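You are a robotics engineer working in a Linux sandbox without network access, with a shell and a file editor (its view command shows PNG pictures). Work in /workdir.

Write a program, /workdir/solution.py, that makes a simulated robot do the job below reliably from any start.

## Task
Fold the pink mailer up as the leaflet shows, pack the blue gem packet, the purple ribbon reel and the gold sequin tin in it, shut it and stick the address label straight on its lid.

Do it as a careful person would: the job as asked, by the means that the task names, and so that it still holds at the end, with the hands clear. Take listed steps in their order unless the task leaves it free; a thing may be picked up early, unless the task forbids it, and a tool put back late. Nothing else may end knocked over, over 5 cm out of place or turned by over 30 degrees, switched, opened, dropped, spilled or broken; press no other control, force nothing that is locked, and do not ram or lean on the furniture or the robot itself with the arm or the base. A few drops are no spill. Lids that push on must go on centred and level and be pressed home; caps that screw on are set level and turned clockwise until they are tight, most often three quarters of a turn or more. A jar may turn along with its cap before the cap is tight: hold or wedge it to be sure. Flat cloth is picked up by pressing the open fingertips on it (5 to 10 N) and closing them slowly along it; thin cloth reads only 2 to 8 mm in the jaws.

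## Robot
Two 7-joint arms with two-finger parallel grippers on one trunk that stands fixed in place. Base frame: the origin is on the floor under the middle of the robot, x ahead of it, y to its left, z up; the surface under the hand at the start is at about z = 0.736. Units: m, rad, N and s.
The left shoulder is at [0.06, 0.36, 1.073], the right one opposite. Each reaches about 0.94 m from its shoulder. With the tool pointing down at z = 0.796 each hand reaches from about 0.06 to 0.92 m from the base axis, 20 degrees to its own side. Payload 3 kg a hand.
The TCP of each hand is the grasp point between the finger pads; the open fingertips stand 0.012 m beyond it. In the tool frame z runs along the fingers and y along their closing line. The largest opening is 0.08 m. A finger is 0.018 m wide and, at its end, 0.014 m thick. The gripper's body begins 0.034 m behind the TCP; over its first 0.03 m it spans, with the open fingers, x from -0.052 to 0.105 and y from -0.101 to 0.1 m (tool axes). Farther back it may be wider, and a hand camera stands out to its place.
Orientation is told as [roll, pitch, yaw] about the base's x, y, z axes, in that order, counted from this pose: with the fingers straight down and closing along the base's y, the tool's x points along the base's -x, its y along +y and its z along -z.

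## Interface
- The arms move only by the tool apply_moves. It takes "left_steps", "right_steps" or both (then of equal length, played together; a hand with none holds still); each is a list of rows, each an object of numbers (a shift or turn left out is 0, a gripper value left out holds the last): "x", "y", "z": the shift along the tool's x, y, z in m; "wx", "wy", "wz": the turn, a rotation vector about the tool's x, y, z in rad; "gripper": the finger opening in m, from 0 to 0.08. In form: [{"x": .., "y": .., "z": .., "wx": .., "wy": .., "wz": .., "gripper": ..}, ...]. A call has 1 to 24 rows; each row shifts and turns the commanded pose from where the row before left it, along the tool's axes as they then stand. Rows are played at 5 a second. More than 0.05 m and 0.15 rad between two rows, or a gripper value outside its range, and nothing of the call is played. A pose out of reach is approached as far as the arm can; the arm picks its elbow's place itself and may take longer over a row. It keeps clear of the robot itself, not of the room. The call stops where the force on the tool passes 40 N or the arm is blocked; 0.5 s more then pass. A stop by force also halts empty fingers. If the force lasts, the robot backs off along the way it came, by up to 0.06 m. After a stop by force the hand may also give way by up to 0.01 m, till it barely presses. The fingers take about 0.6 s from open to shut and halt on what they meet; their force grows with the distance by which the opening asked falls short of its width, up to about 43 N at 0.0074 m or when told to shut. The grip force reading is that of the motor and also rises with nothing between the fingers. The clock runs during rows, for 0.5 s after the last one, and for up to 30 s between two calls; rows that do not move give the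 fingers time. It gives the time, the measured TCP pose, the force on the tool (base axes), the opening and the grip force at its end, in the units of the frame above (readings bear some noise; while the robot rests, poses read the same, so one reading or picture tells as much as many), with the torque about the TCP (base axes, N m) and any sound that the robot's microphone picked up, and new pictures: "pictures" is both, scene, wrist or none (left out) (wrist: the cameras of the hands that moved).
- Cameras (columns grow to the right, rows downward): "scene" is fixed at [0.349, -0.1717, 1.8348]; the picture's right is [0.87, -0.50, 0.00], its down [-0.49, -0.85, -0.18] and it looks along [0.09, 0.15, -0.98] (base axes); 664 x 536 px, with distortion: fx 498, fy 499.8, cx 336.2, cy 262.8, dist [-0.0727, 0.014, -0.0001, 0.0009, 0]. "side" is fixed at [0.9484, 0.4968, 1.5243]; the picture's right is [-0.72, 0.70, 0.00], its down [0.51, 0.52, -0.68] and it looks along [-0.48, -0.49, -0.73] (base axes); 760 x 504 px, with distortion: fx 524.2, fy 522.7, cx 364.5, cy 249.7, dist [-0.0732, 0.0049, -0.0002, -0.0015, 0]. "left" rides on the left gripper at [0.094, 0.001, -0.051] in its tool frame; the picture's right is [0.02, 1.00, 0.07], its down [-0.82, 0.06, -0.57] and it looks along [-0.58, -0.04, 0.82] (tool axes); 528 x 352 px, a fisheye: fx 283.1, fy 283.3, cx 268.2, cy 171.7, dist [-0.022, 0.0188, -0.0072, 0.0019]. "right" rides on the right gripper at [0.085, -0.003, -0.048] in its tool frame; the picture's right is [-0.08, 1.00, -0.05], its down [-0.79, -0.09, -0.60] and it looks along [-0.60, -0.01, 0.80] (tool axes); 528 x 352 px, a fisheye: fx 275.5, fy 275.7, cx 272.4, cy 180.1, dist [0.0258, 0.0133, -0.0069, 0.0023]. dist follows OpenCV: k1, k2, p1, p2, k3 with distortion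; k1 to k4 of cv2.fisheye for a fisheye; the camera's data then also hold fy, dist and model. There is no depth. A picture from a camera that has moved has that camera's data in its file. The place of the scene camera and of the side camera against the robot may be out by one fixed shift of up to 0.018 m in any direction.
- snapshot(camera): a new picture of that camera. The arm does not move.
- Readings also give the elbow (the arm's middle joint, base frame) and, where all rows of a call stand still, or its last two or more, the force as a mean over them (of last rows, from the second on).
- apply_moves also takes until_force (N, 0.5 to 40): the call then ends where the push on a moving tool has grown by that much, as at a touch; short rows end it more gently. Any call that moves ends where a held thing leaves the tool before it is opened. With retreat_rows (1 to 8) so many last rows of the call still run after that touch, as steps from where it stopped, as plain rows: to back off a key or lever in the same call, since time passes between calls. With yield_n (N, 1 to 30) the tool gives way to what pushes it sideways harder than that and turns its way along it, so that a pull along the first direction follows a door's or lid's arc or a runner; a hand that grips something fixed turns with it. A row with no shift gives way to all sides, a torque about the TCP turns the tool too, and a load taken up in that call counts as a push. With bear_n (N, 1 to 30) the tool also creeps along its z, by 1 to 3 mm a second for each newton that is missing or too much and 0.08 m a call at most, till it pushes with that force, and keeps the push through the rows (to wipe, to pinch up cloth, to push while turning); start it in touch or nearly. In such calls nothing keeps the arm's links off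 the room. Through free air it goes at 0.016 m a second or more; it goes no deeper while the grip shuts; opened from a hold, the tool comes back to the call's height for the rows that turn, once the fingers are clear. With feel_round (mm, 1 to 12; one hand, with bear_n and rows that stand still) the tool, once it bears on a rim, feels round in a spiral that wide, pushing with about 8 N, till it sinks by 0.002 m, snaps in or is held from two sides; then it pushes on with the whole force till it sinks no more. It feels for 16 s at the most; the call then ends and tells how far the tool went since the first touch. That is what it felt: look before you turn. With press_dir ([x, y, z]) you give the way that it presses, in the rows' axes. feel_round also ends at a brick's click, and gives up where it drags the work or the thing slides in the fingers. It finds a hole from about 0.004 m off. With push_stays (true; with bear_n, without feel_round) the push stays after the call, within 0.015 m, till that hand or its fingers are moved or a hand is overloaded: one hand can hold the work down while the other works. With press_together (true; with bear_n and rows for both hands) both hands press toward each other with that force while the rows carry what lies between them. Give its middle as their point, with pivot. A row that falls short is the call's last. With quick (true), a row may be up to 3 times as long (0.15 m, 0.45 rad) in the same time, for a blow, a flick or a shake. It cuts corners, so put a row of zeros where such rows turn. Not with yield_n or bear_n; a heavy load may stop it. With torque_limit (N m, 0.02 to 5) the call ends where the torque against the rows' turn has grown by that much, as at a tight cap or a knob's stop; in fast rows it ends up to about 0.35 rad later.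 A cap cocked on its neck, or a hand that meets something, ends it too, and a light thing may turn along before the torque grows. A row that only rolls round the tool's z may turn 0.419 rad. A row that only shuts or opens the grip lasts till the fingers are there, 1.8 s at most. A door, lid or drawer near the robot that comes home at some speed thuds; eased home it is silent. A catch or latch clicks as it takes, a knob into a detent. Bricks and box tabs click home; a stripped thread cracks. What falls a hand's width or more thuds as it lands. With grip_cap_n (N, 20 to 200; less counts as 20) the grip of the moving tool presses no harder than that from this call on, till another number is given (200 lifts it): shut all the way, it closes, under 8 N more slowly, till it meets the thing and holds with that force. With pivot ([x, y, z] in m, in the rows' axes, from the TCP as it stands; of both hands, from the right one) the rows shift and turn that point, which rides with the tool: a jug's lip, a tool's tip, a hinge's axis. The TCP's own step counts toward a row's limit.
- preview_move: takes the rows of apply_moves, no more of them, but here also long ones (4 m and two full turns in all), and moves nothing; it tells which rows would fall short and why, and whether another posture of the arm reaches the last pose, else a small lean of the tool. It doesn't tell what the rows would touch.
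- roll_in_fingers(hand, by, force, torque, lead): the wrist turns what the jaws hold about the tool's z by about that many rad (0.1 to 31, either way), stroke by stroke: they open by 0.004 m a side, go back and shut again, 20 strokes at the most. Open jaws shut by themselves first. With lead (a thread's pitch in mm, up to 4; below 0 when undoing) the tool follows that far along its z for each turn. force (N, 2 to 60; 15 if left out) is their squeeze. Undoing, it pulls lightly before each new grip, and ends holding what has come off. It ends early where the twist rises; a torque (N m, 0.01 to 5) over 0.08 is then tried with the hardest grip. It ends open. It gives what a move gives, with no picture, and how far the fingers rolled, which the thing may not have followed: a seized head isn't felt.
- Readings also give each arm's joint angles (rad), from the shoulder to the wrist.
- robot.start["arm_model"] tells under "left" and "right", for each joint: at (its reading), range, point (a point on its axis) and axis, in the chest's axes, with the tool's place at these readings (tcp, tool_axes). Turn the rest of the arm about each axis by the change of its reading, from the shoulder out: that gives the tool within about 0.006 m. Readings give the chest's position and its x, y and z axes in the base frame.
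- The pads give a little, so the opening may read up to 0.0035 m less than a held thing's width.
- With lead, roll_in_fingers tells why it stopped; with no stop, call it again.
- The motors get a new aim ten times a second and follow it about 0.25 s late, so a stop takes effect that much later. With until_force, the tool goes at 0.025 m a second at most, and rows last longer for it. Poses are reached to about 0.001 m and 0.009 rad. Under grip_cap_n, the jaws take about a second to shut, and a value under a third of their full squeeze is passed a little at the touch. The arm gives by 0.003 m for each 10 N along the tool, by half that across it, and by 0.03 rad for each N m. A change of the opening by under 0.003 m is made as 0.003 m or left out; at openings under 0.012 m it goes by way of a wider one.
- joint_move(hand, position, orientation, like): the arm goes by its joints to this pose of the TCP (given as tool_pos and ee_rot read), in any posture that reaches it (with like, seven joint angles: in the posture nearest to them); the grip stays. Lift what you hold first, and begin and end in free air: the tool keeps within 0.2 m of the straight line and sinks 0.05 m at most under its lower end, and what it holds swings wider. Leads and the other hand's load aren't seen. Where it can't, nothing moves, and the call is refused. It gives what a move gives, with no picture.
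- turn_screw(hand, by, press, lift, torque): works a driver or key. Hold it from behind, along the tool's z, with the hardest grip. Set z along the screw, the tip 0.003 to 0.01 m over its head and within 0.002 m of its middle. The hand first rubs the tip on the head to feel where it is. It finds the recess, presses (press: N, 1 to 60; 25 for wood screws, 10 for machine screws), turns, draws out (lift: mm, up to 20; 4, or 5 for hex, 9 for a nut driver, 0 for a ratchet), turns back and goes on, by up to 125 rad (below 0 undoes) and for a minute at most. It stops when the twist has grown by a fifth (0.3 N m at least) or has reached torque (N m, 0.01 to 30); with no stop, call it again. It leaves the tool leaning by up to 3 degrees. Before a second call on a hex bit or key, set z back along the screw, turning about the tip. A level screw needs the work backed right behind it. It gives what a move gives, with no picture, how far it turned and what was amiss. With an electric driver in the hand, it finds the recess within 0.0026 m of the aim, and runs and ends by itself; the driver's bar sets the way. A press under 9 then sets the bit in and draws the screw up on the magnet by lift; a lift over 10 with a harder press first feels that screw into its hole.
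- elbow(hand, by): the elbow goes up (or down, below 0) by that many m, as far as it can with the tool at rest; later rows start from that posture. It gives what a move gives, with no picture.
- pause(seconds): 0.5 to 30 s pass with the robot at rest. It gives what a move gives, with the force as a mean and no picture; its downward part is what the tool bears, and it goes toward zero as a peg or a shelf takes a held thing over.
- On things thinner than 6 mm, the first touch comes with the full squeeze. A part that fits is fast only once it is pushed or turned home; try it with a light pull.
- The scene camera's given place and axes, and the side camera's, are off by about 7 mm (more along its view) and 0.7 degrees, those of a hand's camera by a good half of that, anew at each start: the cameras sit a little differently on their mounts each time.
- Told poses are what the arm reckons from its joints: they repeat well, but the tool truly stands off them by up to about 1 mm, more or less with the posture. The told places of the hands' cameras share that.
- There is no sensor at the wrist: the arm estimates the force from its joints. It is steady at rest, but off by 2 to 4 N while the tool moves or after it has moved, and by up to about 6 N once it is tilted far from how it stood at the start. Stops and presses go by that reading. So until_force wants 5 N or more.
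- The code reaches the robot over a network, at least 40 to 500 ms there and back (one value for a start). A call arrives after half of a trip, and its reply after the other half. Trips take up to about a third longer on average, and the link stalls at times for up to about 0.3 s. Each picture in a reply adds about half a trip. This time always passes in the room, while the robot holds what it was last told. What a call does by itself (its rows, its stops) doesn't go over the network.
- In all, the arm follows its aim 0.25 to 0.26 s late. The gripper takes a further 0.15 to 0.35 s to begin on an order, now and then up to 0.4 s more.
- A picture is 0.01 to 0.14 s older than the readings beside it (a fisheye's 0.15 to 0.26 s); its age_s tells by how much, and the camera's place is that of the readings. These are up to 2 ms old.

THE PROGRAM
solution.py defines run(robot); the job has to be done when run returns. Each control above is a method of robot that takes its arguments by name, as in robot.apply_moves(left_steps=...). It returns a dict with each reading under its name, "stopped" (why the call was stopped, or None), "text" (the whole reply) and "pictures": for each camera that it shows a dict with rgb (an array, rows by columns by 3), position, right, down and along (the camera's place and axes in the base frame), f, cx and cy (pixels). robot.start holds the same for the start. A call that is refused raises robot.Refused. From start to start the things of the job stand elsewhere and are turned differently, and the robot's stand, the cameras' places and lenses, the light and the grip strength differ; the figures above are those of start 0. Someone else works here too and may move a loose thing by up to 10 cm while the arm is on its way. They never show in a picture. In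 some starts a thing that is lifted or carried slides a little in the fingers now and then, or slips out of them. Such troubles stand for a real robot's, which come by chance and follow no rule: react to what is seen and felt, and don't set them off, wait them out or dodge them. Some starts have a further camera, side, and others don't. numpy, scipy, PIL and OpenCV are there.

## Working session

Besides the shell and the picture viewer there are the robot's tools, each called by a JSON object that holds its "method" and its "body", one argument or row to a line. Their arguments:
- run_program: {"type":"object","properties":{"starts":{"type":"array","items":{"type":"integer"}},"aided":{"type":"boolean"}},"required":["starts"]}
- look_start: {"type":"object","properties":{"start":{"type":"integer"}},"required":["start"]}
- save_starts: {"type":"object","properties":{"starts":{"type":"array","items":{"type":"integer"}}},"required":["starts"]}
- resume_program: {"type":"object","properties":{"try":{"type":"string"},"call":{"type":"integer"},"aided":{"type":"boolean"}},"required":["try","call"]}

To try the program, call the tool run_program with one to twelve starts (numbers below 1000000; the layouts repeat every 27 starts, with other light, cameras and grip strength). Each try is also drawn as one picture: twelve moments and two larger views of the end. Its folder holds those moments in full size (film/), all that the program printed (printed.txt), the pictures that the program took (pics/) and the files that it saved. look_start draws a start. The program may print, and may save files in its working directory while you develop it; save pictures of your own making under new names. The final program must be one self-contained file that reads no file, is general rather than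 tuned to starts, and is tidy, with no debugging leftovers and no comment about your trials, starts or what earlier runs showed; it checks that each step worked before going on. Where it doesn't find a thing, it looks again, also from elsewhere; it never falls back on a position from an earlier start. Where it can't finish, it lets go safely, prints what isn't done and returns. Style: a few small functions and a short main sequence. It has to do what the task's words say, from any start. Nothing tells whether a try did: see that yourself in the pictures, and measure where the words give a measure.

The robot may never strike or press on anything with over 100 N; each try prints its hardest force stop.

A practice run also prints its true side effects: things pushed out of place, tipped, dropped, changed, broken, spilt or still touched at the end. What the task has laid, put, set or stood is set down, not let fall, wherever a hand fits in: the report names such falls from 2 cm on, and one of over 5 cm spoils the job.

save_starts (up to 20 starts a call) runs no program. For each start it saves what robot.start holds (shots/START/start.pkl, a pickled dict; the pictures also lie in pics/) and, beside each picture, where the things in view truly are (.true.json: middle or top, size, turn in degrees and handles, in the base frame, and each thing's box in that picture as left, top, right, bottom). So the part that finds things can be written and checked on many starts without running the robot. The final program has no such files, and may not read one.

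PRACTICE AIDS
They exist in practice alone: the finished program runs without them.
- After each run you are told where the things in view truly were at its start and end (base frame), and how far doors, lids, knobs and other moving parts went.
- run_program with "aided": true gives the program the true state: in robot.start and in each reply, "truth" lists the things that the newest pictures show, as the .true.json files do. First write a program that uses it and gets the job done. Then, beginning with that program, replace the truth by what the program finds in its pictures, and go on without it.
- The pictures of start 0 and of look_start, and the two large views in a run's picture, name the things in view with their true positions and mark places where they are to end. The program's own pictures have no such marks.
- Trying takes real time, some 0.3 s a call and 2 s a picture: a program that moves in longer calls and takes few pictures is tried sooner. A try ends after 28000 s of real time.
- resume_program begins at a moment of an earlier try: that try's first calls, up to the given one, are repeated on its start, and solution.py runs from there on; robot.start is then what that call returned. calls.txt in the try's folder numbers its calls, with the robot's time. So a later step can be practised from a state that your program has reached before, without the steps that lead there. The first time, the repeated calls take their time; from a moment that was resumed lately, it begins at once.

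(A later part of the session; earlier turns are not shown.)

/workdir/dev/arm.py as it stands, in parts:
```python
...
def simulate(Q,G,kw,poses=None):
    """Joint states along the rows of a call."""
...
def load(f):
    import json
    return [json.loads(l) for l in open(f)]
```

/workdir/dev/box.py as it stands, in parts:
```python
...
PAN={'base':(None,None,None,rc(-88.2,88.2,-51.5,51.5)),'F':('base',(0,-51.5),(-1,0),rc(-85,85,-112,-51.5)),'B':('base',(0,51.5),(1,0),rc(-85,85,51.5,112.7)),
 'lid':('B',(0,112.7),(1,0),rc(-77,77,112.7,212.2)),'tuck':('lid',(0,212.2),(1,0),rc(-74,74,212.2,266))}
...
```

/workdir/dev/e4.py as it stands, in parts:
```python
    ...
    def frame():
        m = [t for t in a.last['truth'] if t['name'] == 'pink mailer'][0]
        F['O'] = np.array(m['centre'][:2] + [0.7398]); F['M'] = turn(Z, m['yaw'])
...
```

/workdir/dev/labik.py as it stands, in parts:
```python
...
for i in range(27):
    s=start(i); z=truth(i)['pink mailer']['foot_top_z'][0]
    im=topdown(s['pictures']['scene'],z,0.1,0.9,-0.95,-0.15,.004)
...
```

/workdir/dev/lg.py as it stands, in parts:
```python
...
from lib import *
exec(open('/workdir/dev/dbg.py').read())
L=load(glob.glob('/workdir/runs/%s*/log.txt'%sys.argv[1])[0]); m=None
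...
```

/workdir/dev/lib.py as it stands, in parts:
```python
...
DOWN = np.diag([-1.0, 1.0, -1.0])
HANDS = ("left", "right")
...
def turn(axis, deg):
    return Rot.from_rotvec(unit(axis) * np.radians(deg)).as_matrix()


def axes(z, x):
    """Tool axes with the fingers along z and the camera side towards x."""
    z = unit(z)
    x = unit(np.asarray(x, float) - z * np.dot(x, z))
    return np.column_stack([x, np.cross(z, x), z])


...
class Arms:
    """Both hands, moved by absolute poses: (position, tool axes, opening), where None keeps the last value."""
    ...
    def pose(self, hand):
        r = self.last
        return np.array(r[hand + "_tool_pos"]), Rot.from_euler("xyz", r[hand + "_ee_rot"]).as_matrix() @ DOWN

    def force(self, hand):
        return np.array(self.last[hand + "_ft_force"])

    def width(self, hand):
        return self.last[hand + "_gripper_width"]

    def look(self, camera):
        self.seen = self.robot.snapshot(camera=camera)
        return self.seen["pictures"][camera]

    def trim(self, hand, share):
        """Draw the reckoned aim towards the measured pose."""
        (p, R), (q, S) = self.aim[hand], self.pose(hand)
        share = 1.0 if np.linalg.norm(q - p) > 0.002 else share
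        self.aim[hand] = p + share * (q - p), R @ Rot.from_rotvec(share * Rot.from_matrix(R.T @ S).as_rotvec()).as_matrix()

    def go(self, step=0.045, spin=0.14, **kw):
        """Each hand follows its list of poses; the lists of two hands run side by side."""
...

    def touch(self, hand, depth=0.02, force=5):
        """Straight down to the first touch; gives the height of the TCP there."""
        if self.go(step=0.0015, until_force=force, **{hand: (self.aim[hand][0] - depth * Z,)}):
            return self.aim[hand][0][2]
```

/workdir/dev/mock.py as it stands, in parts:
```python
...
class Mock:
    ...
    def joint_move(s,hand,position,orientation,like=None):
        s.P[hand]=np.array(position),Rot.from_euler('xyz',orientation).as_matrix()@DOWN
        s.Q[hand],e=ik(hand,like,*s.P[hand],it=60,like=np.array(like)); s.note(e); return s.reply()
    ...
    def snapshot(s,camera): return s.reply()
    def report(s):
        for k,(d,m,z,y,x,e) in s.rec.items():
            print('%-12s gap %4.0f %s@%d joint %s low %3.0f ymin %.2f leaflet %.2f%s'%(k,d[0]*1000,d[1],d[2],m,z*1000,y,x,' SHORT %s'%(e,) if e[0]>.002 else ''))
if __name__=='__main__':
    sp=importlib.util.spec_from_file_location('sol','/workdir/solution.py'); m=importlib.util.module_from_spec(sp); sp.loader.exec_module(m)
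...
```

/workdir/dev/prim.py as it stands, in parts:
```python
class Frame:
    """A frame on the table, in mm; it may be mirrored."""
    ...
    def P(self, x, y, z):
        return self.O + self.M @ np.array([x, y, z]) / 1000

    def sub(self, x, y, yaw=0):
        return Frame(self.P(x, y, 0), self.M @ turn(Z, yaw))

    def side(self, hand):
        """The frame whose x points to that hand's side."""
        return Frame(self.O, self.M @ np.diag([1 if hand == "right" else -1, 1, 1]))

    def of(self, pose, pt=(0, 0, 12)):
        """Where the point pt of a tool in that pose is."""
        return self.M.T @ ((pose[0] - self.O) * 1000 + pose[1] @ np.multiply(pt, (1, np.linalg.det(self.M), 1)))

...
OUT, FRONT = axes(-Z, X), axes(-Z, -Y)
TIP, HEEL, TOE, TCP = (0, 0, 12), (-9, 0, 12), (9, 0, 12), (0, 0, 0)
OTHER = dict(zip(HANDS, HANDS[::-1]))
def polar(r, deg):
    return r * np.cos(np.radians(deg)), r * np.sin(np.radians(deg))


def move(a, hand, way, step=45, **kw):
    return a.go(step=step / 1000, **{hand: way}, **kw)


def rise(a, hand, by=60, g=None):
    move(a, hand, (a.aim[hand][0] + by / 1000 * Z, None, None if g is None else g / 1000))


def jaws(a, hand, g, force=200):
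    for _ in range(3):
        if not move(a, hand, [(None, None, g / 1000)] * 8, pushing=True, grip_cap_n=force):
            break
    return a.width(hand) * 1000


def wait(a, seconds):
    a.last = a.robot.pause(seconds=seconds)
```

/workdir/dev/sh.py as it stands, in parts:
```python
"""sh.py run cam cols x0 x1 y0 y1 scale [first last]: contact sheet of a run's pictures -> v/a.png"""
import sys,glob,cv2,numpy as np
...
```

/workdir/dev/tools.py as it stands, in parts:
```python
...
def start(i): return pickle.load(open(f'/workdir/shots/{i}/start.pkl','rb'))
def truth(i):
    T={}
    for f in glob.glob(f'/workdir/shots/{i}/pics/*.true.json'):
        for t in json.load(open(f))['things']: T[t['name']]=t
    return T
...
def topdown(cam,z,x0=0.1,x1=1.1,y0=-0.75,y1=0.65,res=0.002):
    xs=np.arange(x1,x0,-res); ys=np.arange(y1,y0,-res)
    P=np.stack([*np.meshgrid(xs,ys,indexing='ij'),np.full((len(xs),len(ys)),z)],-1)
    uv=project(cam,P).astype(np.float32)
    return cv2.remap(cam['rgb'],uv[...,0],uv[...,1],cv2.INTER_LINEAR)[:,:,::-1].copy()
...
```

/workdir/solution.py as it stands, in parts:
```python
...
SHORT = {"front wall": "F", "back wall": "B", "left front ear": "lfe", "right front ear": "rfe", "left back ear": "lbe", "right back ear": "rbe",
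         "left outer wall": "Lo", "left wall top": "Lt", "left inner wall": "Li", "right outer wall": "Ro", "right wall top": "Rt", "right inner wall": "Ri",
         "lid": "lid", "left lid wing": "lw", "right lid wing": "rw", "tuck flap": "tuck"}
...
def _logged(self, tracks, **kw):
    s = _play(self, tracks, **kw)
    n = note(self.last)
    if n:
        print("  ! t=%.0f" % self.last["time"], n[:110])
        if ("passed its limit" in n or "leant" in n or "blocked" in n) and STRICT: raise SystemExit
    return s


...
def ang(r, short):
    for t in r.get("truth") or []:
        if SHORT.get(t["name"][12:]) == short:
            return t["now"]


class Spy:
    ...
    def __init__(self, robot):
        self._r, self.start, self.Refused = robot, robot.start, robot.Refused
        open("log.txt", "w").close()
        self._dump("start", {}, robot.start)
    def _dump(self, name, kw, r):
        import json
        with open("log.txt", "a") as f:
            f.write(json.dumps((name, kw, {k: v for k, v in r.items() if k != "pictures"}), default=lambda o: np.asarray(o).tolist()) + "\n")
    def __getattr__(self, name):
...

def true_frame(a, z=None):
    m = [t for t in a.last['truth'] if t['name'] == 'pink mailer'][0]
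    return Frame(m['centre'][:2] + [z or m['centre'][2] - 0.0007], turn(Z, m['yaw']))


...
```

```bash
cd /workdir; mkdir -p src; cp dev/lib.py src/base.py; cat dev/prim.py >> src/base.py
cat > src/fold.py <<'E'


def back(R, g=0):
    """The tip of the finger back that faces -x."""
    return 0, -(14 + g / 2) * np.sign(R[0, 1]), 12


def hold(a, hand, f, R, pt, g=0, z=3, force=22, slant=0):
    """Press on the card at the origin of f and keep pressing."""
    move(a, hand, [f.at(0, 0, z + h, R, pt, g) for h in (110, 50, 27, 15, 9, 7, 6)])
    a.touch(hand)
    move(a, hand, [(None,)] * 5, bear_n=force, push_stays=True, press_dir=(a.aim[hand][1].T @ f.M @ turn(Y, slant) @ -Z).tolist())


def pry(a, hand, f, L, R=FRONT, g=0, slide=0):
    """Lift a flat flap of length L, whose crease is the y axis of f, with the back of a finger on its edge."""
    def at(x, z, y=0):
        return f.at(x, y, z, turn(Y, -2) @ R, back(R, g), g)

    def arc(t):
        x, z = polar(L - np.interp(t, (0, 10, 45), (3, 4.5, 5)), t)
        return at(x - extra, floor + z)
    move(a, hand, [at(L + 10, 110, slide), at(L + 10, 50, slide)])
    move(a, hand, [at(L - 6, z) for z in (30, 18, 12, 10, 9)])
    a.touch(hand)
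    floor, extra = f.of(a.pose(hand), back(R, g))[2] - 3.1, 0
    move(a, hand, at(L - 6, floor + 7))
    for lift in (30, 45):
        move(a, hand, [at(L + 6, floor + 7), at(L + 6, floor), at(L + 3, floor)], 3)
        move(a, hand, arc(0), 1.5, pushing=True)
        while f.of(a.pose(hand))[0] - f.of(a.aim[hand])[0] < 1.2 and extra < 4:
            extra += 1
            move(a, hand, arc(0), pushing=True)
        move(a, hand, [arc(t) for t in range(0, lift + 1, 5)], 2.5, pushing=True); D(a, 'pry%.1f e%d' % (floor, extra))
    move(a, hand, [at(L + 12, floor + 15), at(L + 12, floor + 15, slide)], 8); D(a)


def fold(a, hand, f, L, top, R=FRONT, g=0, seconds=15):
    """Push a lifted flap over and hold it there, so that it springs back to about three fifths of that angle."""
    def at(x, z, lean=-2):
        return f.at(x, 0, z, turn(Y, lean) @ R, back(R, g), g)

    def arc(t):
        x, z = np.add(polar(L - np.interp(t, (45, 90), (5, 12)), t), polar(1.5, t - 90))
        return at(x, z + 1.5, np.interp(t, (40, 80), (-2, 15 - g / 8)))
    move(a, hand, [at(L + 12, z) for z in (15, 8, 4, 2, 2)])
    move(a, hand, [arc(t) for t in range(2, 40, 3)], 3)
    move(a, hand, [arc(t) for t in (*np.linspace(40, top, 22), top)], pushing=True); D(a, 'fold', hand)
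    wait(a, seconds)
    move(a, hand, [arc(t) for t in np.linspace(top, 70, 8)] + [at(L, 60), at(L, 130)]); D(a, '>')


def front_wall(a, m):
    f = m.frame
    hold(a, "left", f.sub(-42, 37, 98), turn(Y, 42) @ DOWN, HEEL, 70)
    pry(a, "right", f.sub(-35, -51.5, -90), 60.5, axes(-Z, Y), 56, 90)
    fold(a, "right", f.sub(55, -48.5, -90), 60.5, 162, axes(-Z, Y), 56)
    rise(a, "left", 110)
    m.locate(*HANDS)


def front_ear(a, hand, s):
    def at(t, z=26):
        x, y = np.add(polar(36, t), polar(1.5 + abs(polar(9, t)[0]), t - 90))
        return s.at(85 + x, y - 51.5, z, turn(Y, 15) @ FRONT, back(FRONT), 0)
    move(a, hand, [at(-65, z) for z in (110, 60, 40, 30, 26)])
    move(a, hand, [at(t) for t in np.linspace(-65, 60, 18)])
    move(a, hand, [at(t) for t in np.linspace(60, 158, 14)] + [at(158)]); D(a, 'sweep')
    wait(a, 15)
    move(a, hand, [at(t) for t in np.linspace(158, 65, 8)] + [at(65, 130)]); D(a, '>')


def ears(a, m, hand):
    s = m.frame.side(hand)
    hold(a, OTHER[hand], s.sub(-65, 180), turn(Y, -15) @ FRONT, back(FRONT))
    pry(a, hand, s.sub(85, 76), 47)
    fold(a, hand, s.sub(84, 76), 47, 151)
    front_ear(a, hand, s)
    rise(a, OTHER[hand], 130)
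    m.locate(*HANDS)


def back_wall(a, m):
    def at(t, g=None, out=0):
        y, z = np.add(polar(42, t), polar(38, t + 90))
        return f.at(85, 51.5 + y - t / 7, 1.5 + z, turn(X, min(t - 32, 24)) @ FRONT, (0, 0, out), g)
    f = m.frame
    s = f.side("left")
    hold(a, "left", s.sub(125, 0), turn(Y, 40) @ DOWN, HEEL, 66, force=24)
    pry(a, "right", f.sub(153, 22), 63)
    rise(a, "right", 90)
    move(a, "right", [f.at(85, 90, 100, FRONT, g=40)] + [at(0, 40, out) for out in (40, 15, 4, 0)])
    D(a, 'w%.1f' % jaws(a, "right", 0, 20))
    move(a, "right", [at(t) for t in np.linspace(0, 56, 15)], pushing=True)
    move(a, "right", [at(t) for t in np.linspace(56, 90, 22)], pushing=True); D(a, 'up', 'right')
    move(a, "left", s.at(160, 0, 60, turn(Y, 40) @ DOWN))
    s = m.locate("left").side("left")
    hold(a, "left", s.sub(85, 22), turn(Y, 13) @ turn(X, 27) @ FRONT, back(FRONT, 66), 80, 57, 18); D(a, 'hold')
    jaws(a, "right", 30)
    move(a, "right", [at(90, 30, 60)])
    m.locate("right")


def side_wall(a, m, hand, y):
    def lift(t, g=None, out=0):
        x, z = polar(np.interp(t, (0, 30), (68, 65)), t)
        return s.at(88.2 + x, -18, 1.5 + z, turn(Y, -t / 7) @ FRONT, (0, 0, 42 + out), g)
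    s = m.frame.side(hand)
    move(a, hand, s.at(245, y, 50, FRONT, g=0))
    fold(a, hand, s.sub(153, y), 63, 140, seconds=1)
    move(a, hand, [lift(0, 70, out) for out in (70, 30, 10, 0)])
    w = jaws(a, hand, 0, 20); D(a, 'w%.1f' % w); assert w > 1.5
    move(a, hand, [lift(t) for t in np.linspace(0, 85, 24)], pushing=True); D(a, 'up', hand)
    wait(a, 8)
    move(a, hand, [lift(t) for t in np.linspace(85, 55, 6)], pushing=True)
    jaws(a, hand, 60); D(a, 'rest')
    move(a, hand, lift(50, 60, 60))
    m.locate(hand)


def roll_in(a, m, hand):
    def at(x, z, g=52, lean=15):
        return s.at(x, -12, z, turn(Y, lean) @ FRONT, (0, -g / 2, 12), g)
    s = m.frame.side(hand)
    move(a, hand, [at(230, 130), at(230, 72)], 30)
    move(a, hand, [at(128, 72), at(118, 55)], 5)
    move(a, hand, at(90, 53), 3); D(a, 'in')
    move(a, hand, at(90, 24), 2, pushing=True); D(a, 'down', hand)
    for g, lean in ((42, 8), (32, 0), (24, 0), (17, 0), (10, 0)):
        move(a, hand, at(90, 26, g, lean)[:2], 3, pushing=True)
        jaws(a, hand, g)
    D(a, 'w%.1f' % jaws(a, hand, 0, 20), hand)
    rise(a, OTHER[hand], 12)
    ok = lock(a, hand, s); assert ok
    jaws(a, hand, 40)
    a.go(**{h: (a.aim[h][0] + 0.07 * Z,) for h in HANDS})
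    m.locate(*HANDS)


def lock(a, hand, s):
    """Press the rolled wall down with the palm until its tab is in the slot."""
    clicked = False
    for g in (10.4, 0) * 4:
        jaws(a, hand, g, 20)
        clicked |= bool(a.last.get("heard"))
        for _ in range(2):
            if g and s.of(a.pose(hand))[2] > 22:
                move(a, hand, (a.aim[hand][0] + (21 - s.of(a.pose(hand))[2]) / 1000 * Z,), 1, pushing=True)
            stopped = move(a, hand, [(None,)] * 8, bear_n=23)
            clicked |= bool(a.last.get("heard")); D(a, 'g%.1f z%.1f' % (a.width(hand) * 1000, s.of(a.pose(hand))[2]), hand)
            if not stopped:
                break
        if clicked or s.of(a.pose(hand))[2] < 18.3 or type(a.robot).__name__ == 'Mock':
            return True


def anchor(a, m, hand):
    hold(a, hand, m.frame.side(hand).sub(76, -22), turn(Y, 5) @ FRONT, back(FRONT, 80), 80, 64, 24); D(a, 'anchor')


def fold_up(a, m):
    S(a, 'F'); front_wall(a, m)
    S(a, 'ears R'); ears(a, m, "right")
    S(a, 'ears L'); ears(a, m, "left")
    S(a, 'B'); back_wall(a, m)
    S(a, 'side R'); side_wall(a, m, "right", 26)
    S(a, 'roll R'); roll_in(a, m, "right")
    S(a, 'side L'); anchor(a, m, "right")
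    pry(a, "left", m.locate("left").side("left").sub(153, -22), 63)
    side_wall(a, m, "left", -22)
    S(a, 'roll L'); roll_in(a, m, "left")
    anchor(a, m, "left")
    rise(a, "left")
    m.locate(*HANDS)


def brace(a, m, hand):
    """Hold the box down by the front end of a side wall, clear of the lid's sweep."""
    hold(a, hand, m.frame.side(hand).sub(84, -30), turn(Y, 24) @ OUT, (-9, -47, 12), 80, 66.5, 22, 12)
    m.locate(OTHER[hand])


def wing(a, m, hand):
    def at(t, z=122, over=0):
        x, y = np.add(polar(40, t), polar(1.5 + abs(polar(9, t)[0]), t - 90))
        return s.at(77 + x, 53 - y + over, z, turn(X, np.interp(t, (45, 120), (0, 18))) @ turn(Y, 28) @ FRONT, back(FRONT, 80), 80)
    s = m.frame.side(hand)
    move(a, hand, [s.at(170, 40, 200, turn(Y, 28) @ FRONT, back(FRONT, 80), 80), at(-12, 170), at(-12, 135), at(-12)])
    move(a, hand, [at(t) for t in np.linspace(-12, 70, 14)])
    move(a, hand, [at(t) for t in np.linspace(70, 150, 14)] + [at(150)])
    move(a, hand, at(150, over=12), 3); D(a, 'wing')
    wait(a, 15)
    move(a, hand, [at(t) for t in np.linspace(150, 65, 10)] + [at(65, 200)]); D(a, '>')


def corner(lid, tuck=0, r=0):
    """y and z of the point r along the tuck flap."""
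    z, y = np.add(polar(99.5, lid), polar(r, lid + tuck))
    return 52 - y, 62.7 + z


def crease_tuck(a, f):
    def at(t, g=None, r=24):
        return f.at(35, *corner(-25 * t, 85 * t, r), turn(X, 60 * t) @ OUT, TIP, g)
    move(a, "right", [f.at(150, 0, 260, OUT, g=50), at(0, 50, 90), at(0, 50, 40), at(0, 50)])
    D(a, 'w%.1f' % jaws(a, "right", 0, 30))
    move(a, "right", [at(t) for t in np.linspace(0, 1, 20)], pushing=True); D(a, 'bent')
    wait(a, 15)
    move(a, "right", f.at(35, *corner(0, 50, 24), turn(X, 50) @ OUT), 5, pushing=True)
    jaws(a, "right", 56); D(a, '>')
    move(a, "right", f.at(35, *corner(0, 50, 90), turn(X, 50) @ OUT), 20)


def swing_lid(a, f):
    """Take the corner of lid and tuck flap between the fingers and lead the flap in behind the front wall."""
    def at(lid, tuck):
        y, z = corner(lid)
        slope = np.tan(np.radians(180 - lid - tuck))
        deep = (43 - 1.5 / np.cos(np.radians(lid))) / (np.tan(np.radians(lid)) + slope)
        return f.at(20, y - deep * slope + 21, z - deep, OUT, TIP, 44)
    move(a, "right", [f.at(20, 10, 260, OUT, g=28), f.at(20, 52, 225, OUT), f.at(20, 52, 205, OUT)])
    move(a, "right", f.at(20, 52, 168, OUT), 3, pushing=True); D(a, 'over')
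    move(a, "right", [f.at(20, 66 - g / 2, 168, OUT, g=g) for g in (32, 36, 40, 44, 44)], pushing=True)
    move(a, "right", [f.at(20, 44, 156, OUT), at(0, 110), at(10, 112)], 3, pushing=True); D(a)
    for way in ([(20, 113), (28, 114), (35, 114)], [(44, 115), (52, 115), (56, 115), (60, 115), (64, 112)],
                [(70, 107), (76, 102), (82, 97), (86, 94), (88, 92)]):
        move(a, "right", [at(*w) for w in way], 3, pushing=True); D(a, '', 'right')
    for _ in range(2):
        move(a, "right", [(None,)] * 6, bear_n=17); D(a, 'press')
    rise(a, "right")


def shut(a, m):
    S(a, 'wing L'); brace(a, m, "right")
    wing(a, m, "left")
    rise(a, "right")
    m.locate(*HANDS)
    S(a, 'wing R'); brace(a, m, "left")
    wing(a, m, "right")
    S(a, 'tuck'); crease_tuck(a, m.locate("right"))
    S(a, 'shut'); swing_lid(a, m.frame)
    rise(a, "left")
    m.locate(*HANDS)


def take_label(a, l):
    """Pinch the overhanging end of the label from its left side and peel it off the feeder."""
    R = turn(Y, -55) @ FRONT
    move(a, "right", [l.at(-50, -25, 110, R, g=40), l.at(-45, -25, 25, R)])
    move(a, "right", l.at(-10, -25, 0, R), 5)
    for g in (20, 8, 0):
        jaws(a, "right", g, 30)
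    move(a, "right", l.at(-10, -25, 60, R), 3); D(a, 'w%.1f' % (a.width('right') * 1000))


def stick_label(a, l):
    """Lay the label on the lid, pin it with one finger, draw the other off its glue and dab it down."""
    def pin(z, g):
        return l.at(12, -25, z, turn(Y, 5) @ FRONT, (0, -g / 2, 12), g)
    R = turn(Y, -27) @ FRONT
    move(a, "right", [l.at(19, -25, 90, R), l.at(19, -25, 45, R)], 30)
    move(a, "right", [l.at(19, -25, 33, R), l.at(10, -25, 26, R), l.at(1, -25, 14, R)], 2)
    move(a, "right", [l.at(1, -25, 14, R, (0, g / 2, 12), g) for g in (4, 8, 12, 16, 20, 24, 24, 24)])
    move(a, "right", pin(7, 24), 2)
    a.touch("right")
    z = l.of(a.pose("right"), (0, -12, 12))[2]
    for gs in ([24] * 3, range(27, 43, 3), range(45, 61, 3)):
        move(a, "right", [pin(z - 3, g) for g in gs], pushing=True)
    rise(a, "right", 20)
    jaws(a, "right", 0)
    for y in (-25, -8, 8, 25):
        move(a, "right", [l.at(x, y, z + h, FRONT) for x in (13, -13) for h in (6, 6, 2, 0, -2, -4, -5, -5, -5, 6)], 30, pushing=True)
    rise(a, "right")
E
cat > src/dbg.py <<'E'


exec(open('/workdir/dev/dbg.py').read()) if 0 else None
E
python3 - <<'E'
s=open('/workdir/dev/dbg.py').read()
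s=s[:s.index('def true_frame')]
s=s.replace('''print("  ! t=%.0f" % self.last["time"], n[:110])''','''print("[! %s]" % ("left tool" if "held thing" in n and "heard" not in n else n[:110]), end=" ")''')
s+='''
SEEN = {}


def D(a, tag="", hand=None):
    now = {v: ang(a.last, v) for v in SHORT.values()}
    ch = {k: v for k, v in now.items() if v is not None and abs(v - SEEN.get(k, 0)) > 1.6}
    SEEN.update(ch)
    print(tag, *["%s=%.0f" % kv for kv in ch.items()], *(["%.0fN" % np.linalg.norm(a.force(hand))] if hand else []), end=" | ")


def S(a, tag):
    print()
    m = [t for t in a.last.get("truth") or [] if t["name"] == "pink mailer"]
    print("# " + tag, "@%d" % getattr(a.robot, "n", 0), *([m[0]["centre"][:2], m[0]["yaw"]] if m else []), end=": ")
'''
s=s.replace('self._dump("start", {}, robot.start)','self.n = -1; self._dump("start", {}, robot.start)').replace('        import json\n','        import json\n        self.n += 1\n')
open('/workdir/src/dbg.py','w').write(s)
E
cat > src/true.py <<'E'


class Mailer:
    def __init__(self, a, z=None):
        self.a = a
        self.z = z or self.true("pink mailer")["centre"][2] - 0.0007

    def true(self, name):
        for r in (getattr(self.a, "seen", {}), self.a.last, self.a.robot.start):
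            for t in r.get("truth") or []:
                if t["name"] == name:
                    return t

    def locate(self, *hands):
        if hands:
            self.a.go(**{h: self.frame.side(h).at(190, -60, 200, turn(Z, 45) @ FRONT, g=80) for h in hands})
            for h in hands:
                self.a.look(h)
        t = self.true("pink mailer")
        self.frame = Frame(t["centre"][:2] + [self.z], turn(Z, t["yaw"]))
        return self.frame
E
cat > src/t1.py <<'E'


def run(robot):
    a = Arms(robot); m = Mailer(a); m.locate(); m.locate(*HANDS)
    fold_up(a, m)
    shut(a, m)
    S(a, 'label'); t = m.true('address label'); take_label(a, Frame(t['centre'], turn(Z, t['yaw'])))
    move(a, 'left', m.frame.at(-330, 0, 200, FRONT))
    stick_label(a, Frame(m.frame.P(20, 0, 62.5), m.frame.M))
    m.locate(*HANDS)
E
cat > mk <<'E'
#!/bin/bash
cd /workdir/src; cat $(for f in "$@"; do echo $f.py; done) > ../solution.py; python3 -m py_compile ../solution.py
E
chmod +x mk; ./mk base fold true dbg t1; time python3 dev/mock.py 15 .526 -.018 -92;  python3 dev/mock.py 15 .40 .05 -90
```

```text
             gap  195 (8, 8)@1 joint (0.43, 'r4', 1) low 246 ymin -0.49 leaflet 0.00
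F            gap    8 (8, 8)@24 joint (0.37, 'r4', 7) low  15 ymin -0.49 leaflet 0.18
ears R       gap   29 (8, 8)@51 joint (0.39, 'r4', 54) low  23 ymin -0.49 leaflet 0.22
ears L       gap   29 (8, 8)@83 joint (0.43, 'r4', 92) low  23 ymin -0.49 leaflet 0.21
B            gap   23 (8, 8)@123 joint (0.16, 'l6', 124) low  18 ymin -0.49 leaflet 0.19
side R       gap   26 (8, 8)@139 joint (0.16, 'l6', 130) low  26 ymin -0.49 leaflet 0.05
roll R       gap   12 (8, 8)@154 joint (0.16, 'l6', 146) low  26 ymin -0.50 leaflet 0.03
side L       gap   10 (8, 8)@201 joint (0.46, 'r4', 171) low  41 ymin -0.49 leaflet 0.02
roll L       gap    8 (8, 8)@216 joint (0.44, 'r4', 230) low  49 ymin -0.50 leaflet 0.02
wing L       gap  113 (8, 8)@247 joint (0.11, 'r1', 241) low  54 ymin -0.50 leaflet 0.08 SHORT (0.006, 240)
wing R       gap  113 (8, 8)@262 joint (0.06, 'l7', 256) low  54 ymin -0.55 leaflet 0.07
tuck         gap   21 (6, 5)@270 joint (0.06, 'l7', 266) low  54 ymin -0.53 leaflet 0.07 SHORT (0.005, 268)
shut         gap  -11 (6, 5)@283 joint (0.06, 'l7', 275) low  54 ymin -0.47 leaflet 0.08
label        gap   79 (8, 5)@289 joint (0.26, 'r2', 290) low  19 ymin -0.46 leaflet 0.13
             gap  195 (8, 8)@1 joint (0.06, 'l4', 1) low 246 ymin -0.49 leaflet 0.09
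F            gap    8 (8, 8)@24 joint (0.06, 'l4', 28) low  15 ymin -0.49 leaflet 0.18
ears R       gap   29 (8, 8)@51 joint (0.06, 'l4', 60) low  23 ymin -0.49 leaflet 0.21
ears L       gap   29 (8, 8)@83 joint (0.06, 'l4', 63) low  23 ymin -0.49 leaflet 0.21
B            gap   20 (8, 8)@123 joint (0.0, 'l6', 123) low  18 ymin -0.52 leaflet 0.19 SHORT (0.052, 125)
side R       gap   40 (8, 8)@139 joint (0.0, 'l6', 130) low  19 ymin -0.56 leaflet 0.06
roll R       gap   23 (8, 8)@167 joint (0.0, 'l4', 168) low  19 ymin -0.64 leaflet 0.03 SHORT (0.066, 148)
side L       gap   10 (8, 8)@201 joint (0.05, 'l4', 176) low  41 ymin -0.63 leaflet 0.01
roll L       gap    8 (8, 8)@216 joint (0.07, 'l4', 208) low  49 ymin -0.63 leaflet 0.01 SHORT (0.005, 236)
wing L       gap  113 (8, 8)@247 joint (0.1, 'l4', 240) low  54 ymin -0.64 leaflet 0.07
wing R       gap  127 (8, 8)@263 joint (0.0, 'r1', 262) low  54 ymin -0.66 leaflet 0.07 SHORT (0.06, 262)
tuck         gap   74 (8, 8)@270 joint (0.07, 'l4', 266) low  54 ymin -0.57 leaflet 0.07 SHORT (0.006, 268)
shut         gap   38 (8, 8)@282 joint (0.0, 'r1', 286) low  54 ymin -0.49 leaflet 0.08 SHORT (0.015, 286)
label        gap   85 (8, 6)@297 joint (0.0, 'r1', 311) low  19 ymin -0.49 leaflet 0.26 SHORT (0.036, 311)
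real	0m3.203s
user	0m2.454s
sys	0m0.436s
```

```bash
cd /workdir; python3 - <<'E'
import sys,glob; sys.path.insert(0,'dev')
from arm import *
np.set_printoptions(precision=2,suppress=True,linewidth=200)
for r in ('047','053','057','061'):
    L=load(glob.glob('runs/%s*/log.txt'%r)[0]); last={}
    for i,(n,kw,x) in enumerate(L):
        for h in('left','right'):
            if h+'_joint angles' in x:
                q=np.array(x[h+'_joint angles'])
                if h not in last or abs(q-last[h]).max()>.7: print(r,i,h[0],q); last[h]=q
E
```

```text
047 0 l [ 0.34  0.59  0.12  2.44  0.03 -0.43  0.36]
047 0 r [ 0.97  0.55 -0.38  2.28  0.53  0.39  0.25]
053 0 l [ 0.19  0.33  0.07  2.25 -0.1   0.56  0.25]
053 0 r [ 0.89  0.37 -0.38  2.42  0.67  0.37  0.01]
057 0 l [ 0.64  0.57 -0.09  2.17  0.13  0.39  0.34]
057 0 r [ 0.96  0.01 -0.72  2.5   0.01  0.63  0.34]
057 4 r [ 1.18  0.34 -0.56  2.47  1.44  0.47 -2.14]
057 8 l [ 0.3   0.51 -0.02  2.    0.81  0.71 -0.47]
057 17 l [ 0.44  0.16 -0.15  2.3   0.03  0.69  0.16]
057 17 r [ 1.4   0.05 -1.14  2.48  0.08  0.64  0.29]
057 18 l [ 0.42  0.33  0.13  2.41  1.    0.4  -2.08]
057 22 r [ 0.98  0.53 -0.76  2.18  1.29  0.83 -0.61]
057 30 r [ 1.19  0.47 -0.72  1.93  0.39  0.89 -1.2 ]
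057 33 r [ 1.77  1.05 -1.15  2.34  0.21 -0.29 -0.52]
057 38 r [ 1.25  0.55 -0.85  1.84  0.49  0.97 -1.27]
057 42 r [ 0.55  0.39  0.03  2.15 -0.03  0.58 -0.87]
061 0 l [ 0.39  0.37  0.18  2.39  1.09  0.35 -2.17]
061 0 r [ 0.36  0.37  0.26  2.17 -0.16  0.62 -0.73]
061 2 l [ 0.6   0.19 -0.33  2.27  0.09  0.7   0.08]
061 2 r [0.25 0.02 0.   2.48 0.   0.64 0.37]
061 5 r [ 0.42  0.65 -0.12  1.83 -0.85  1.27  0.92]
```

```bash
cd /workdir; python3 - <<'E'
import sys,glob; sys.path.insert(0,'dev')
from tools import *
np.set_printoptions(precision=2,suppress=True,linewidth=200)
for i in (0,15,7):
    s=start(i)
    for h in HANDS: print(i,h,s['arm_model'][h]['range'][4:],s['arm_model'][h]['axis'][6])
for i in range(27):
    s=start(i); print(i,*[(np.round(s[h+'_tool_pos'],2).tolist(),np.round(s[h+'_ee_rot'],1).tolist()[2],np.round(s[h+'_joint angles'],1)[[0,2,6]].tolist()) for h in HANDS])
E
```

```text
0 left [[-2.86234, 2.86234], [-0.57596, 3.12414], [-3.64774, 2.07694]] [-0.0005, -0.0002, 1.0]
0 right [[-2.86234, 2.86234], [-0.57596, 3.12414], [-3.64774, 2.07694]] [-0.0019, 0.0002, -1.0]
15 left [[-2.86234, 2.86234], [-0.57596, 3.12414], [-3.64774, 2.07694]] [0.0007, 0.0002, 1.0]
15 right [[-2.86234, 2.86234], [-0.57596, 3.12414], [-3.64774, 2.07694]] [0.0016, 0.0, -1.0]
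7 left [[-2.86234, 2.86234], [-0.57596, 3.12414], [-3.64774, 2.07694]] [-0.0002, -0.0008, 1.0]
7 right [[-2.86234, 2.86234], [-0.57596, 3.12414], [-3.64774, 2.07694]] [0.0006, -0.0001, -1.0]
0 ([0.54, 0.26, 1.04], 0.0, [0.1, 0.1, 0.2]) ([0.52, -0.2, 0.97], -0.0, [0.2, 0.1, 0.3])
1 ([0.58, 0.18, 1.06], 0.0, [0.2, 0.1, 0.3]) ([0.55, -0.19, 1.01], 0.0, [0.2, 0.1, 0.3])
2 ([0.62, 0.02, 1.01], 0.0, [0.5, 0.1, 0.6]) ([0.41, -0.47, 0.99], -0.0, [-0.3, 0.0, -0.3])
3 ([0.63, 0.3, 1.03], 0.0, [0.1, 0.0, 0.1]) ([0.62, -0.16, 1.07], 0.0, [0.2, 0.1, 0.3])
4 ([0.49, 0.24, 1.06], -0.0, [0.1, 0.2, 0.2]) ([0.56, -0.29, 1.0], 0.0, [0.1, 0.0, 0.1])
5 ([0.63, 0.3, 1.09], 0.0, [0.1, 0.0, 0.1]) ([0.47, -0.21, 1.05], 0.0, [0.2, 0.1, 0.3])
6 ([0.57, 0.24, 1.03], 0.0, [0.2, 0.1, 0.2]) ([0.62, -0.18, 0.99], 0.0, [0.2, 0.1, 0.3])
7 ([0.49, 0.18, 1.06], 0.0, [0.3, 0.1, 0.4]) ([0.49, -0.24, 1.06], 0.0, [0.1, 0.1, 0.2])
8 ([0.61, 0.15, 1.01], -0.0, [0.3, 0.1, 0.4]) ([0.5, -0.21, 1.01], -0.0, [0.2, 0.1, 0.3])
9 ([0.53, 0.29, 1.01], 0.0, [0.1, 0.1, 0.1]) ([0.5, -0.21, 1.06], 0.0, [0.2, 0.1, 0.3])
10 ([0.5, 0.23, 1.08], 0.0, [0.1, 0.1, 0.2]) ([0.65, -0.22, 1.05], 0.0, [0.2, 0.1, 0.2])
11 ([0.65, 0.22, 1.0], 0.0, [0.1, 0.1, 0.2]) ([0.59, -0.32, 1.09], 0.0, [0.0, 0.0, 0.1])
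12 ([0.64, 0.22, 1.03], 0.0, [0.2, 0.1, 0.2]) ([0.61, -0.32, 1.02], 0.0, [0.1, -0.0, 0.1])
13 ([0.51, 0.15, 1.01], -0.0, [0.3, 0.1, 0.4]) ([0.41, -0.33, 1.01], 0.0, [0.0, 0.1, 0.1])
14 ([0.48, 0.05, 1.0], -0.0, [0.5, 0.1, 0.6]) ([0.56, -0.41, 0.99], 0.0, [-0.1, 0.0, -0.1])
15 ([0.54, 0.25, 1.01], 0.0, [0.1, 0.1, 0.2]) ([0.6, -0.33, 1.01], 0.0, [0.1, -0.0, 0.0])
16 ([0.48, 0.07, 0.99], 0.0, [0.5, 0.2, 0.6]) ([0.45, -0.36, 1.0], -0.0, [-0.0, 0.0, -0.0])
17 ([0.49, 0.21, 1.06], 0.0, [0.2, 0.1, 0.3]) ([0.6, -0.21, 1.0], 0.0, [0.2, 0.1, 0.3])
18 ([0.56, 0.14, 0.99], 0.0, [0.3, 0.1, 0.4]) ([0.61, -0.24, 1.04], 0.0, [0.1, 0.1, 0.2])
19 ([0.61, 0.28, 1.06], 0.0, [0.1, 0.1, 0.2]) ([0.51, -0.32, 1.03], 0.0, [0.0, 0.1, 0.1])
20 ([0.58, 0.2, 1.08], 0.0, [0.2, 0.1, 0.3]) ([0.52, -0.26, 0.98], 0.0, [0.1, 0.1, 0.2])
21 ([0.63, 0.27, 1.0], 0.0, [0.1, 0.1, 0.2]) ([0.59, -0.25, 1.01], 0.0, [0.1, 0.1, 0.2])
22 ([0.55, 0.17, 1.01], 0.0, [0.3, 0.1, 0.4]) ([0.47, -0.35, 1.02], 0.0, [-0.0, 0.0, 0.0])
23 ([0.51, 0.34, 1.01], 0.0, [0.0, 0.0, 0.0]) ([0.56, -0.11, 1.01], 0.0, [0.4, 0.1, 0.5])
24 ([0.61, 0.15, 1.04], 0.0, [0.3, 0.1, 0.4]) ([0.51, -0.42, 1.05], 0.0, [-0.1, -0.0, -0.1])
25 ([0.48, 0.07, 1.02], 0.0, [0.5, 0.1, 0.6]) ([0.54, -0.41, 1.03], 0.0, [-0.1, 0.0, -0.1])
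26 ([0.59, 0.11, 1.05], 0.0, [0.4, 0.1, 0.4]) ([0.45, -0.38, 1.05], 0.0, [-0.1, 0.0, -0.1])
```

```bash
cd /workdir; sed -i "/if h=='left': r\[6\]/d" dev/arm.py; python3 - <<'E'
s=open('src/base.py').read()
s=s.replace('''    def touch(self''','''    def straighten(self, hand):
        """Bring a strayed elbow back into the plane of the arm, with the hand pointing down."""
        q = self.last[hand + "_joint angles"]
        if abs(q[2]) > 0.2:
            p = self.last[hand + "_tool_pos"]
            swing = np.arctan2(0.36 + (p[1] if hand == "right" else -p[1]), p[0] - 0.06)
            self.last = self.robot.joint_move(hand=hand, position=p, orientation=self.last[hand + "_ee_rot"],
                                              like=[float(swing), q[1], 0, q[3], 0, q[5], q[6] + q[4]])
            self.trim(hand, 1.0)

    def touch(self''')
open('src/base.py','w').write(s)
s=open('src/true.py').read()
s=s.replace('''                self.a.look(h)''','''                self.a.straighten(h)
                self.a.look(h)''')
open('src/true.py','w').write(s)
s=open('dev/mock.py').read()
s=s.replace('''    def report(s):
''','''    def report(s):
        if os.environ.get('BRIEF'):
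            print(sys.argv[1:],'ymin %.2f'%min(v[3] for v in s.rec.values()),*['%s:%s%s%s;'%(k,' gap%.0f%s'%(d[0]*1000,d[1]) if d[0]<.006 else '',' %.2f%s'%m[:2] if m[0]<.1 else '',' SHORT%.0f'%(e[0]*1000) if e[0]>.002 else '') for k,(d,m,z,y,x,e) in s.rec.items() if d[0]<.006 or m[0]<.1 or e[0]>.002]); return
''')
open('dev/mock.py','w').write(s)
E
./mk base fold true dbg t1; for x in .42 .46 .50 .54 .58; do for y in -.04 .02 .08 .14; do BRIEF=1 python3 dev/mock.py 15 $x $y -90; done; done
```

```text
['15', '.42', '-.04', '-90'] ymin -0.61 F: 0.07r4; B: 0.00l6 SHORT180; side R: 0.00l6; roll R: 0.00l6; wing L: 0.05r4;
['15', '.42', '.02', '-90'] ymin -0.58 B: 0.00l6 SHORT121; side R: 0.00l6; roll R: 0.00l6 SHORT16; wing R: 0.09l4; shut: gap4(6, 5) 0.07l4;
['15', '.42', '.08', '-90'] ymin -0.53 : 0.09l4; F: 0.09l4; ears R: 0.09l4; ears L: 0.07l4; B: 0.00l6 SHORT52; side R: 0.00l6; roll R: 0.00l6 SHORT39; side L: 0.08l4 SHORT3; roll L: 0.09l4; wing L: 0.09l4; wing R: 0.01l4; shut: 0.00l4 SHORT5; label: 0.09l4;
['15', '.42', '.14', '-90'] ymin -0.49 : 0.05l4; F: 0.05l4; ears R: 0.05l4; ears L: 0.00l4 SHORT3; B: 0.00l4 SHORT52; side R: 0.00l6; roll R: 0.00l5 SHORT90; side L: 0.05l4 SHORT4; roll L: 0.05l4; wing L: 0.05l4; wing R: 0.00l4 SHORT18; shut: 0.00l4 SHORT27; label: 0.05l4;
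['15', '.46', '-.04', '-90'] ymin -0.57 B: 0.00l7 SHORT106; side R: 0.00l7; roll R: 0.00l7; shut: gap-1(6, 5);
['15', '.46', '.02', '-90'] ymin -0.57 B: 0.00l6 SHORT17; side R: 0.00l6; roll R: 0.00l6 SHORT9; shut: gap-11(6, 5);
['15', '.46', '.08', '-90'] ymin -0.49 B: SHORT14; roll R: gap-0(5, 5) SHORT11;
['15', '.46', '.14', '-90'] ymin -0.49 B: SHORT15; roll R: SHORT9; shut: 0.08l4;
['15', '.50', '-.04', '-90'] ymin -0.57 shut: gap-10(6, 5);
['15', '.50', '.02', '-90'] ymin -0.54 B: 0.00l6 SHORT3; side R: 0.00l6; roll R: 0.00l6; shut: gap-16(6, 5) SHORT20;
['15', '.50', '.08', '-90'] ymin -0.49 B: SHORT4; roll R: gap-5(5, 5) SHORT8;
['15', '.50', '.14', '-90'] ymin -0.49
['15', '.54', '-.04', '-90'] ymin -0.49 tuck: 0.00r6 SHORT11; shut: gap-11(6, 5) SHORT16;
['15', '.54', '.02', '-90'] ymin -0.49 shut: gap-1(6, 5);
['15', '.54', '.08', '-90'] ymin -0.49 B: SHORT15; roll R: gap5(5, 5) SHORT18;
['15', '.54', '.14', '-90'] ymin -0.60 B: gap-37(8, 5) 0.00r2 SHORT341; side R: gap-47(5, 5) 0.00r2 SHORT341; roll R: gap-49(5, 5) 0.00r2 SHORT380; side L: gap-48(8, 5) 0.00r2 SHORT352; roll L: gap-62(7, 5) 0.00r2 SHORT352; wing L: gap-37(8, 6) 0.00r2 SHORT407; wing R: gap-32(8, 5) 0.00r2 SHORT390; tuck: 0.00r2 SHORT540; shut: gap-44(8, 6) 0.00r2 SHORT489; label: 0.00r2 SHORT355;
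['15', '.58', '-.04', '-90'] ymin -0.49 tuck: 0.08r6; shut: gap5(6, 5) SHORT4;
['15', '.58', '.02', '-90'] ymin -0.49 B: SHORT6;
['15', '.58', '.08', '-90'] ymin -0.65 B: gap-39(8, 5) 0.00r2 SHORT350; side R: gap-41(8, 5) 0.00r2 SHORT342; roll R: gap-40(8, 6) 0.00r2 SHORT369; side L: gap-37(7, 5) 0.00r2 SHORT351; roll L: gap-38(8, 5) 0.00r2 SHORT355; wing L: gap-49(8, 6) 0.00r2 SHORT393; wing R: 0.00r2 SHORT361; tuck: 0.00r2 SHORT584; shut: gap-3(8, 5) 0.00r2 SHORT507; label: 0.00r2 SHORT380;
['15', '.58', '.14', '-90'] ymin -0.64 ears L: 0.01r4 SHORT21; B: gap-19(8, 6) 0.00r2 SHORT339; side R: gap-25(5, 5) 0.00r2 SHORT340; roll R: gap-39(5, 5) 0.00r2 SHORT365; side L: gap-39(8, 5) 0.00r2 SHORT349; roll L: gap-29(8, 5) 0.00r2 SHORT352; wing L: gap-26(9, 6) 0.00r2 SHORT391; wing R: 0.00r2 SHORT363; tuck: 0.00r2 SHORT582; shut: gap-13(8, 5) 0.00r2 SHORT525; label: 0.00r2 SHORT364;
```

```bash
cd /workdir; python3 - <<'E'
import sys,glob; sys.path.insert(0,'dev')
from arm import *
np.set_printoptions(precision=2,suppress=True,linewidth=200)
n0=0
for f in sorted(glob.glob('runs/0[3-6]*/log.txt')):
    L=load(f); Q=None
    for i,(n,kw,x) in enumerate(L):
        if 'left_joint angles' not in x: continue
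        Q2={h:np.array(x[h+'_joint angles']) for h in('left','right')}
        if n=='apply_moves' and Q and not x['stopped']:
            S=simulate(Q,{'left':0,'right':0},kw)[-1][0]
            for h in Q:
                if abs(Q2[h]-Q[h]).max()>.5:
                    n0+=1
                    if abs(S[h]-Q2[h]).max()>.25: print(f[5:8],i,h[0],Q[h],Q2[h],S[h]-Q2[h])
        Q=Q2
print(n0)
E
```

```text
057 41 r [ 1.31  0.51 -0.82  2.    0.5   0.85 -1.25] [ 0.81  0.38 -0.26  2.07  0.16  0.71 -1.02] [ 0.51  0.14 -0.53 -0.02  0.37  0.08 -0.24]
059 4 r [ 1.24  0.52 -0.75  1.92  0.46  0.88 -1.21] [ 0.69  0.41 -0.13  1.99  0.08  0.76 -0.96] [ 0.56  0.13 -0.6  -0.02  0.4   0.07 -0.26]
181
```

```bash
cd /workdir; cat > dev/edge.py <<'E'
import sys; sys.path.insert(0,'/workdir/dev')
from tools import *
from box import PAN
import warnings; warnings.simplefilter('ignore')
ims=[];r=.005;OUTP={}
for i in range(27):
    s=start(i); T=truth(i); m=T['pink mailer']; z=m['foot_top_z'][0]
    im=topdown(s['pictures']['scene'],z,0.1,1.1,-0.7,0.7,r)[:200,:280].copy()
    px=lambda p:(int((.7-p[1])/r),int((1.1-p[0])/r))
    L=np.log(cv2.GaussianBlur(im,(0,0),.7).astype(float)+5); L[cv2.erode(im.max(2),np.ones((5,5)))==0]=np.nan
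    G=np.roll(L,2,0)-np.roll(L,-2,0)
    P=np.vstack([v[3] for v in PAN.values()])/1000@turn(Z,m['yaw'])[:2,:2].T+m['centre'][:2]
    ys=np.arange(-.4,.5,r); best=[]
    for sl in np.arange(-.25,.251,.0125):
        for x0 in np.arange(.19,(P[:,0]-sl*P[:,1]).min()+.02,r):
            g=G[np.clip(((1.1-x0-sl*ys)/r).round().astype(int),0,199),((.7-ys)/r).astype(int)]
            best.append((np.linalg.norm(np.nanmean(np.clip(g,-.15,.15),0))+.1*x0,x0,sl))
    sc,x0,sl=max(best); cv2.line(im,px((x0-.6*sl,-.6)),px((x0+.6*sl,.6)),(0,255,0))
    f=T.get('label feeder') or dict(centre=np.array(T['address label']['centre'])+turn(Z,T['address label']['yaw'])@[0,.048,0])
    print(i,'edge %.3f %.2f'%(x0,sl),'feeder',np.round(f['centre'][:2],2),[k for k in T if not k.startswith('pink')and k.split()[-1] not in('packet','reel','tin','label','feeder')]); OUTP[tuple(m['centre'][:2])]=(round(x0,3),round(sl,2))
    for x in(.7,.8,.9): im[int((1.1-x)/r),::5]=(255,255,0)
    im[::5,140]=(255,255,0)
    cv2.putText(im,str(i),(3,15),0,.5,(0,255,255),1); ims.append(im)
cv2.imwrite('v/a.png',np.vstack([np.hstack((ims+[ims[0]*0]*3)[k*6:k*6+6]) for k in range(5)]))
pickle.dump(OUTP,open('v/edge.pkl','wb'))
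E
python3 dev/edge.py
```

```text
0 edge 0.285 0.08 feeder [ 0.48 -0.42] []
1 edge 0.325 0.09 feeder [ 0.62 -0.4 ] []
2 edge 0.190 0.04 feeder [ 0.58 -0.52] []
3 edge 0.265 0.03 feeder [ 0.56 -0.34] []
4 edge 0.305 0.11 feeder [ 0.62 -0.34] []
5 edge 0.395 -0.07 feeder [ 0.6  -0.39] []
6 edge 0.350 0.15 feeder [ 0.59 -0.39] []
7 edge 0.365 0.03 feeder [ 0.66 -0.38] []
8 edge 0.395 -0.01 feeder [ 0.56 -0.49] []
9 edge 0.270 -0.07 feeder [ 0.66 -0.33] []
10 edge 0.220 0.25 feeder [ 0.63 -0.36] []
11 edge 0.290 0.03 feeder [ 0.55 -0.44] ['mailer leaflet']
12 edge 0.390 -0.11 feeder [ 0.72 -0.34] []
13 edge 0.190 -0.04 feeder [ 0.67 -0.43] []
14 edge 0.190 0.05 feeder [ 0.69 -0.5 ] []
15 edge 0.210 -0.10 feeder [ 0.7  -0.38] []
16 edge 0.245 0.15 feeder [ 0.52 -0.49] []
17 edge 0.190 -0.02 feeder [ 0.65 -0.38] []
18 edge 0.270 -0.07 feeder [ 0.68 -0.29] []
19 edge 0.215 -0.12 feeder [ 0.54 -0.4 ] []
20 edge 0.205 -0.09 feeder [ 0.63 -0.33] []
21 edge 0.205 0.10 feeder [ 0.73 -0.22] []
22 edge 0.275 -0.06 feeder [ 0.64 -0.4 ] []
23 edge 0.210 -0.11 feeder [ 0.77 -0.21] []
24 edge 0.310 0.04 feeder [ 0.56 -0.47] []
25 edge 0.215 -0.14 feeder [ 0.67 -0.52] []
26 edge 0.310 0.06 feeder [ 0.62 -0.42] []
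```

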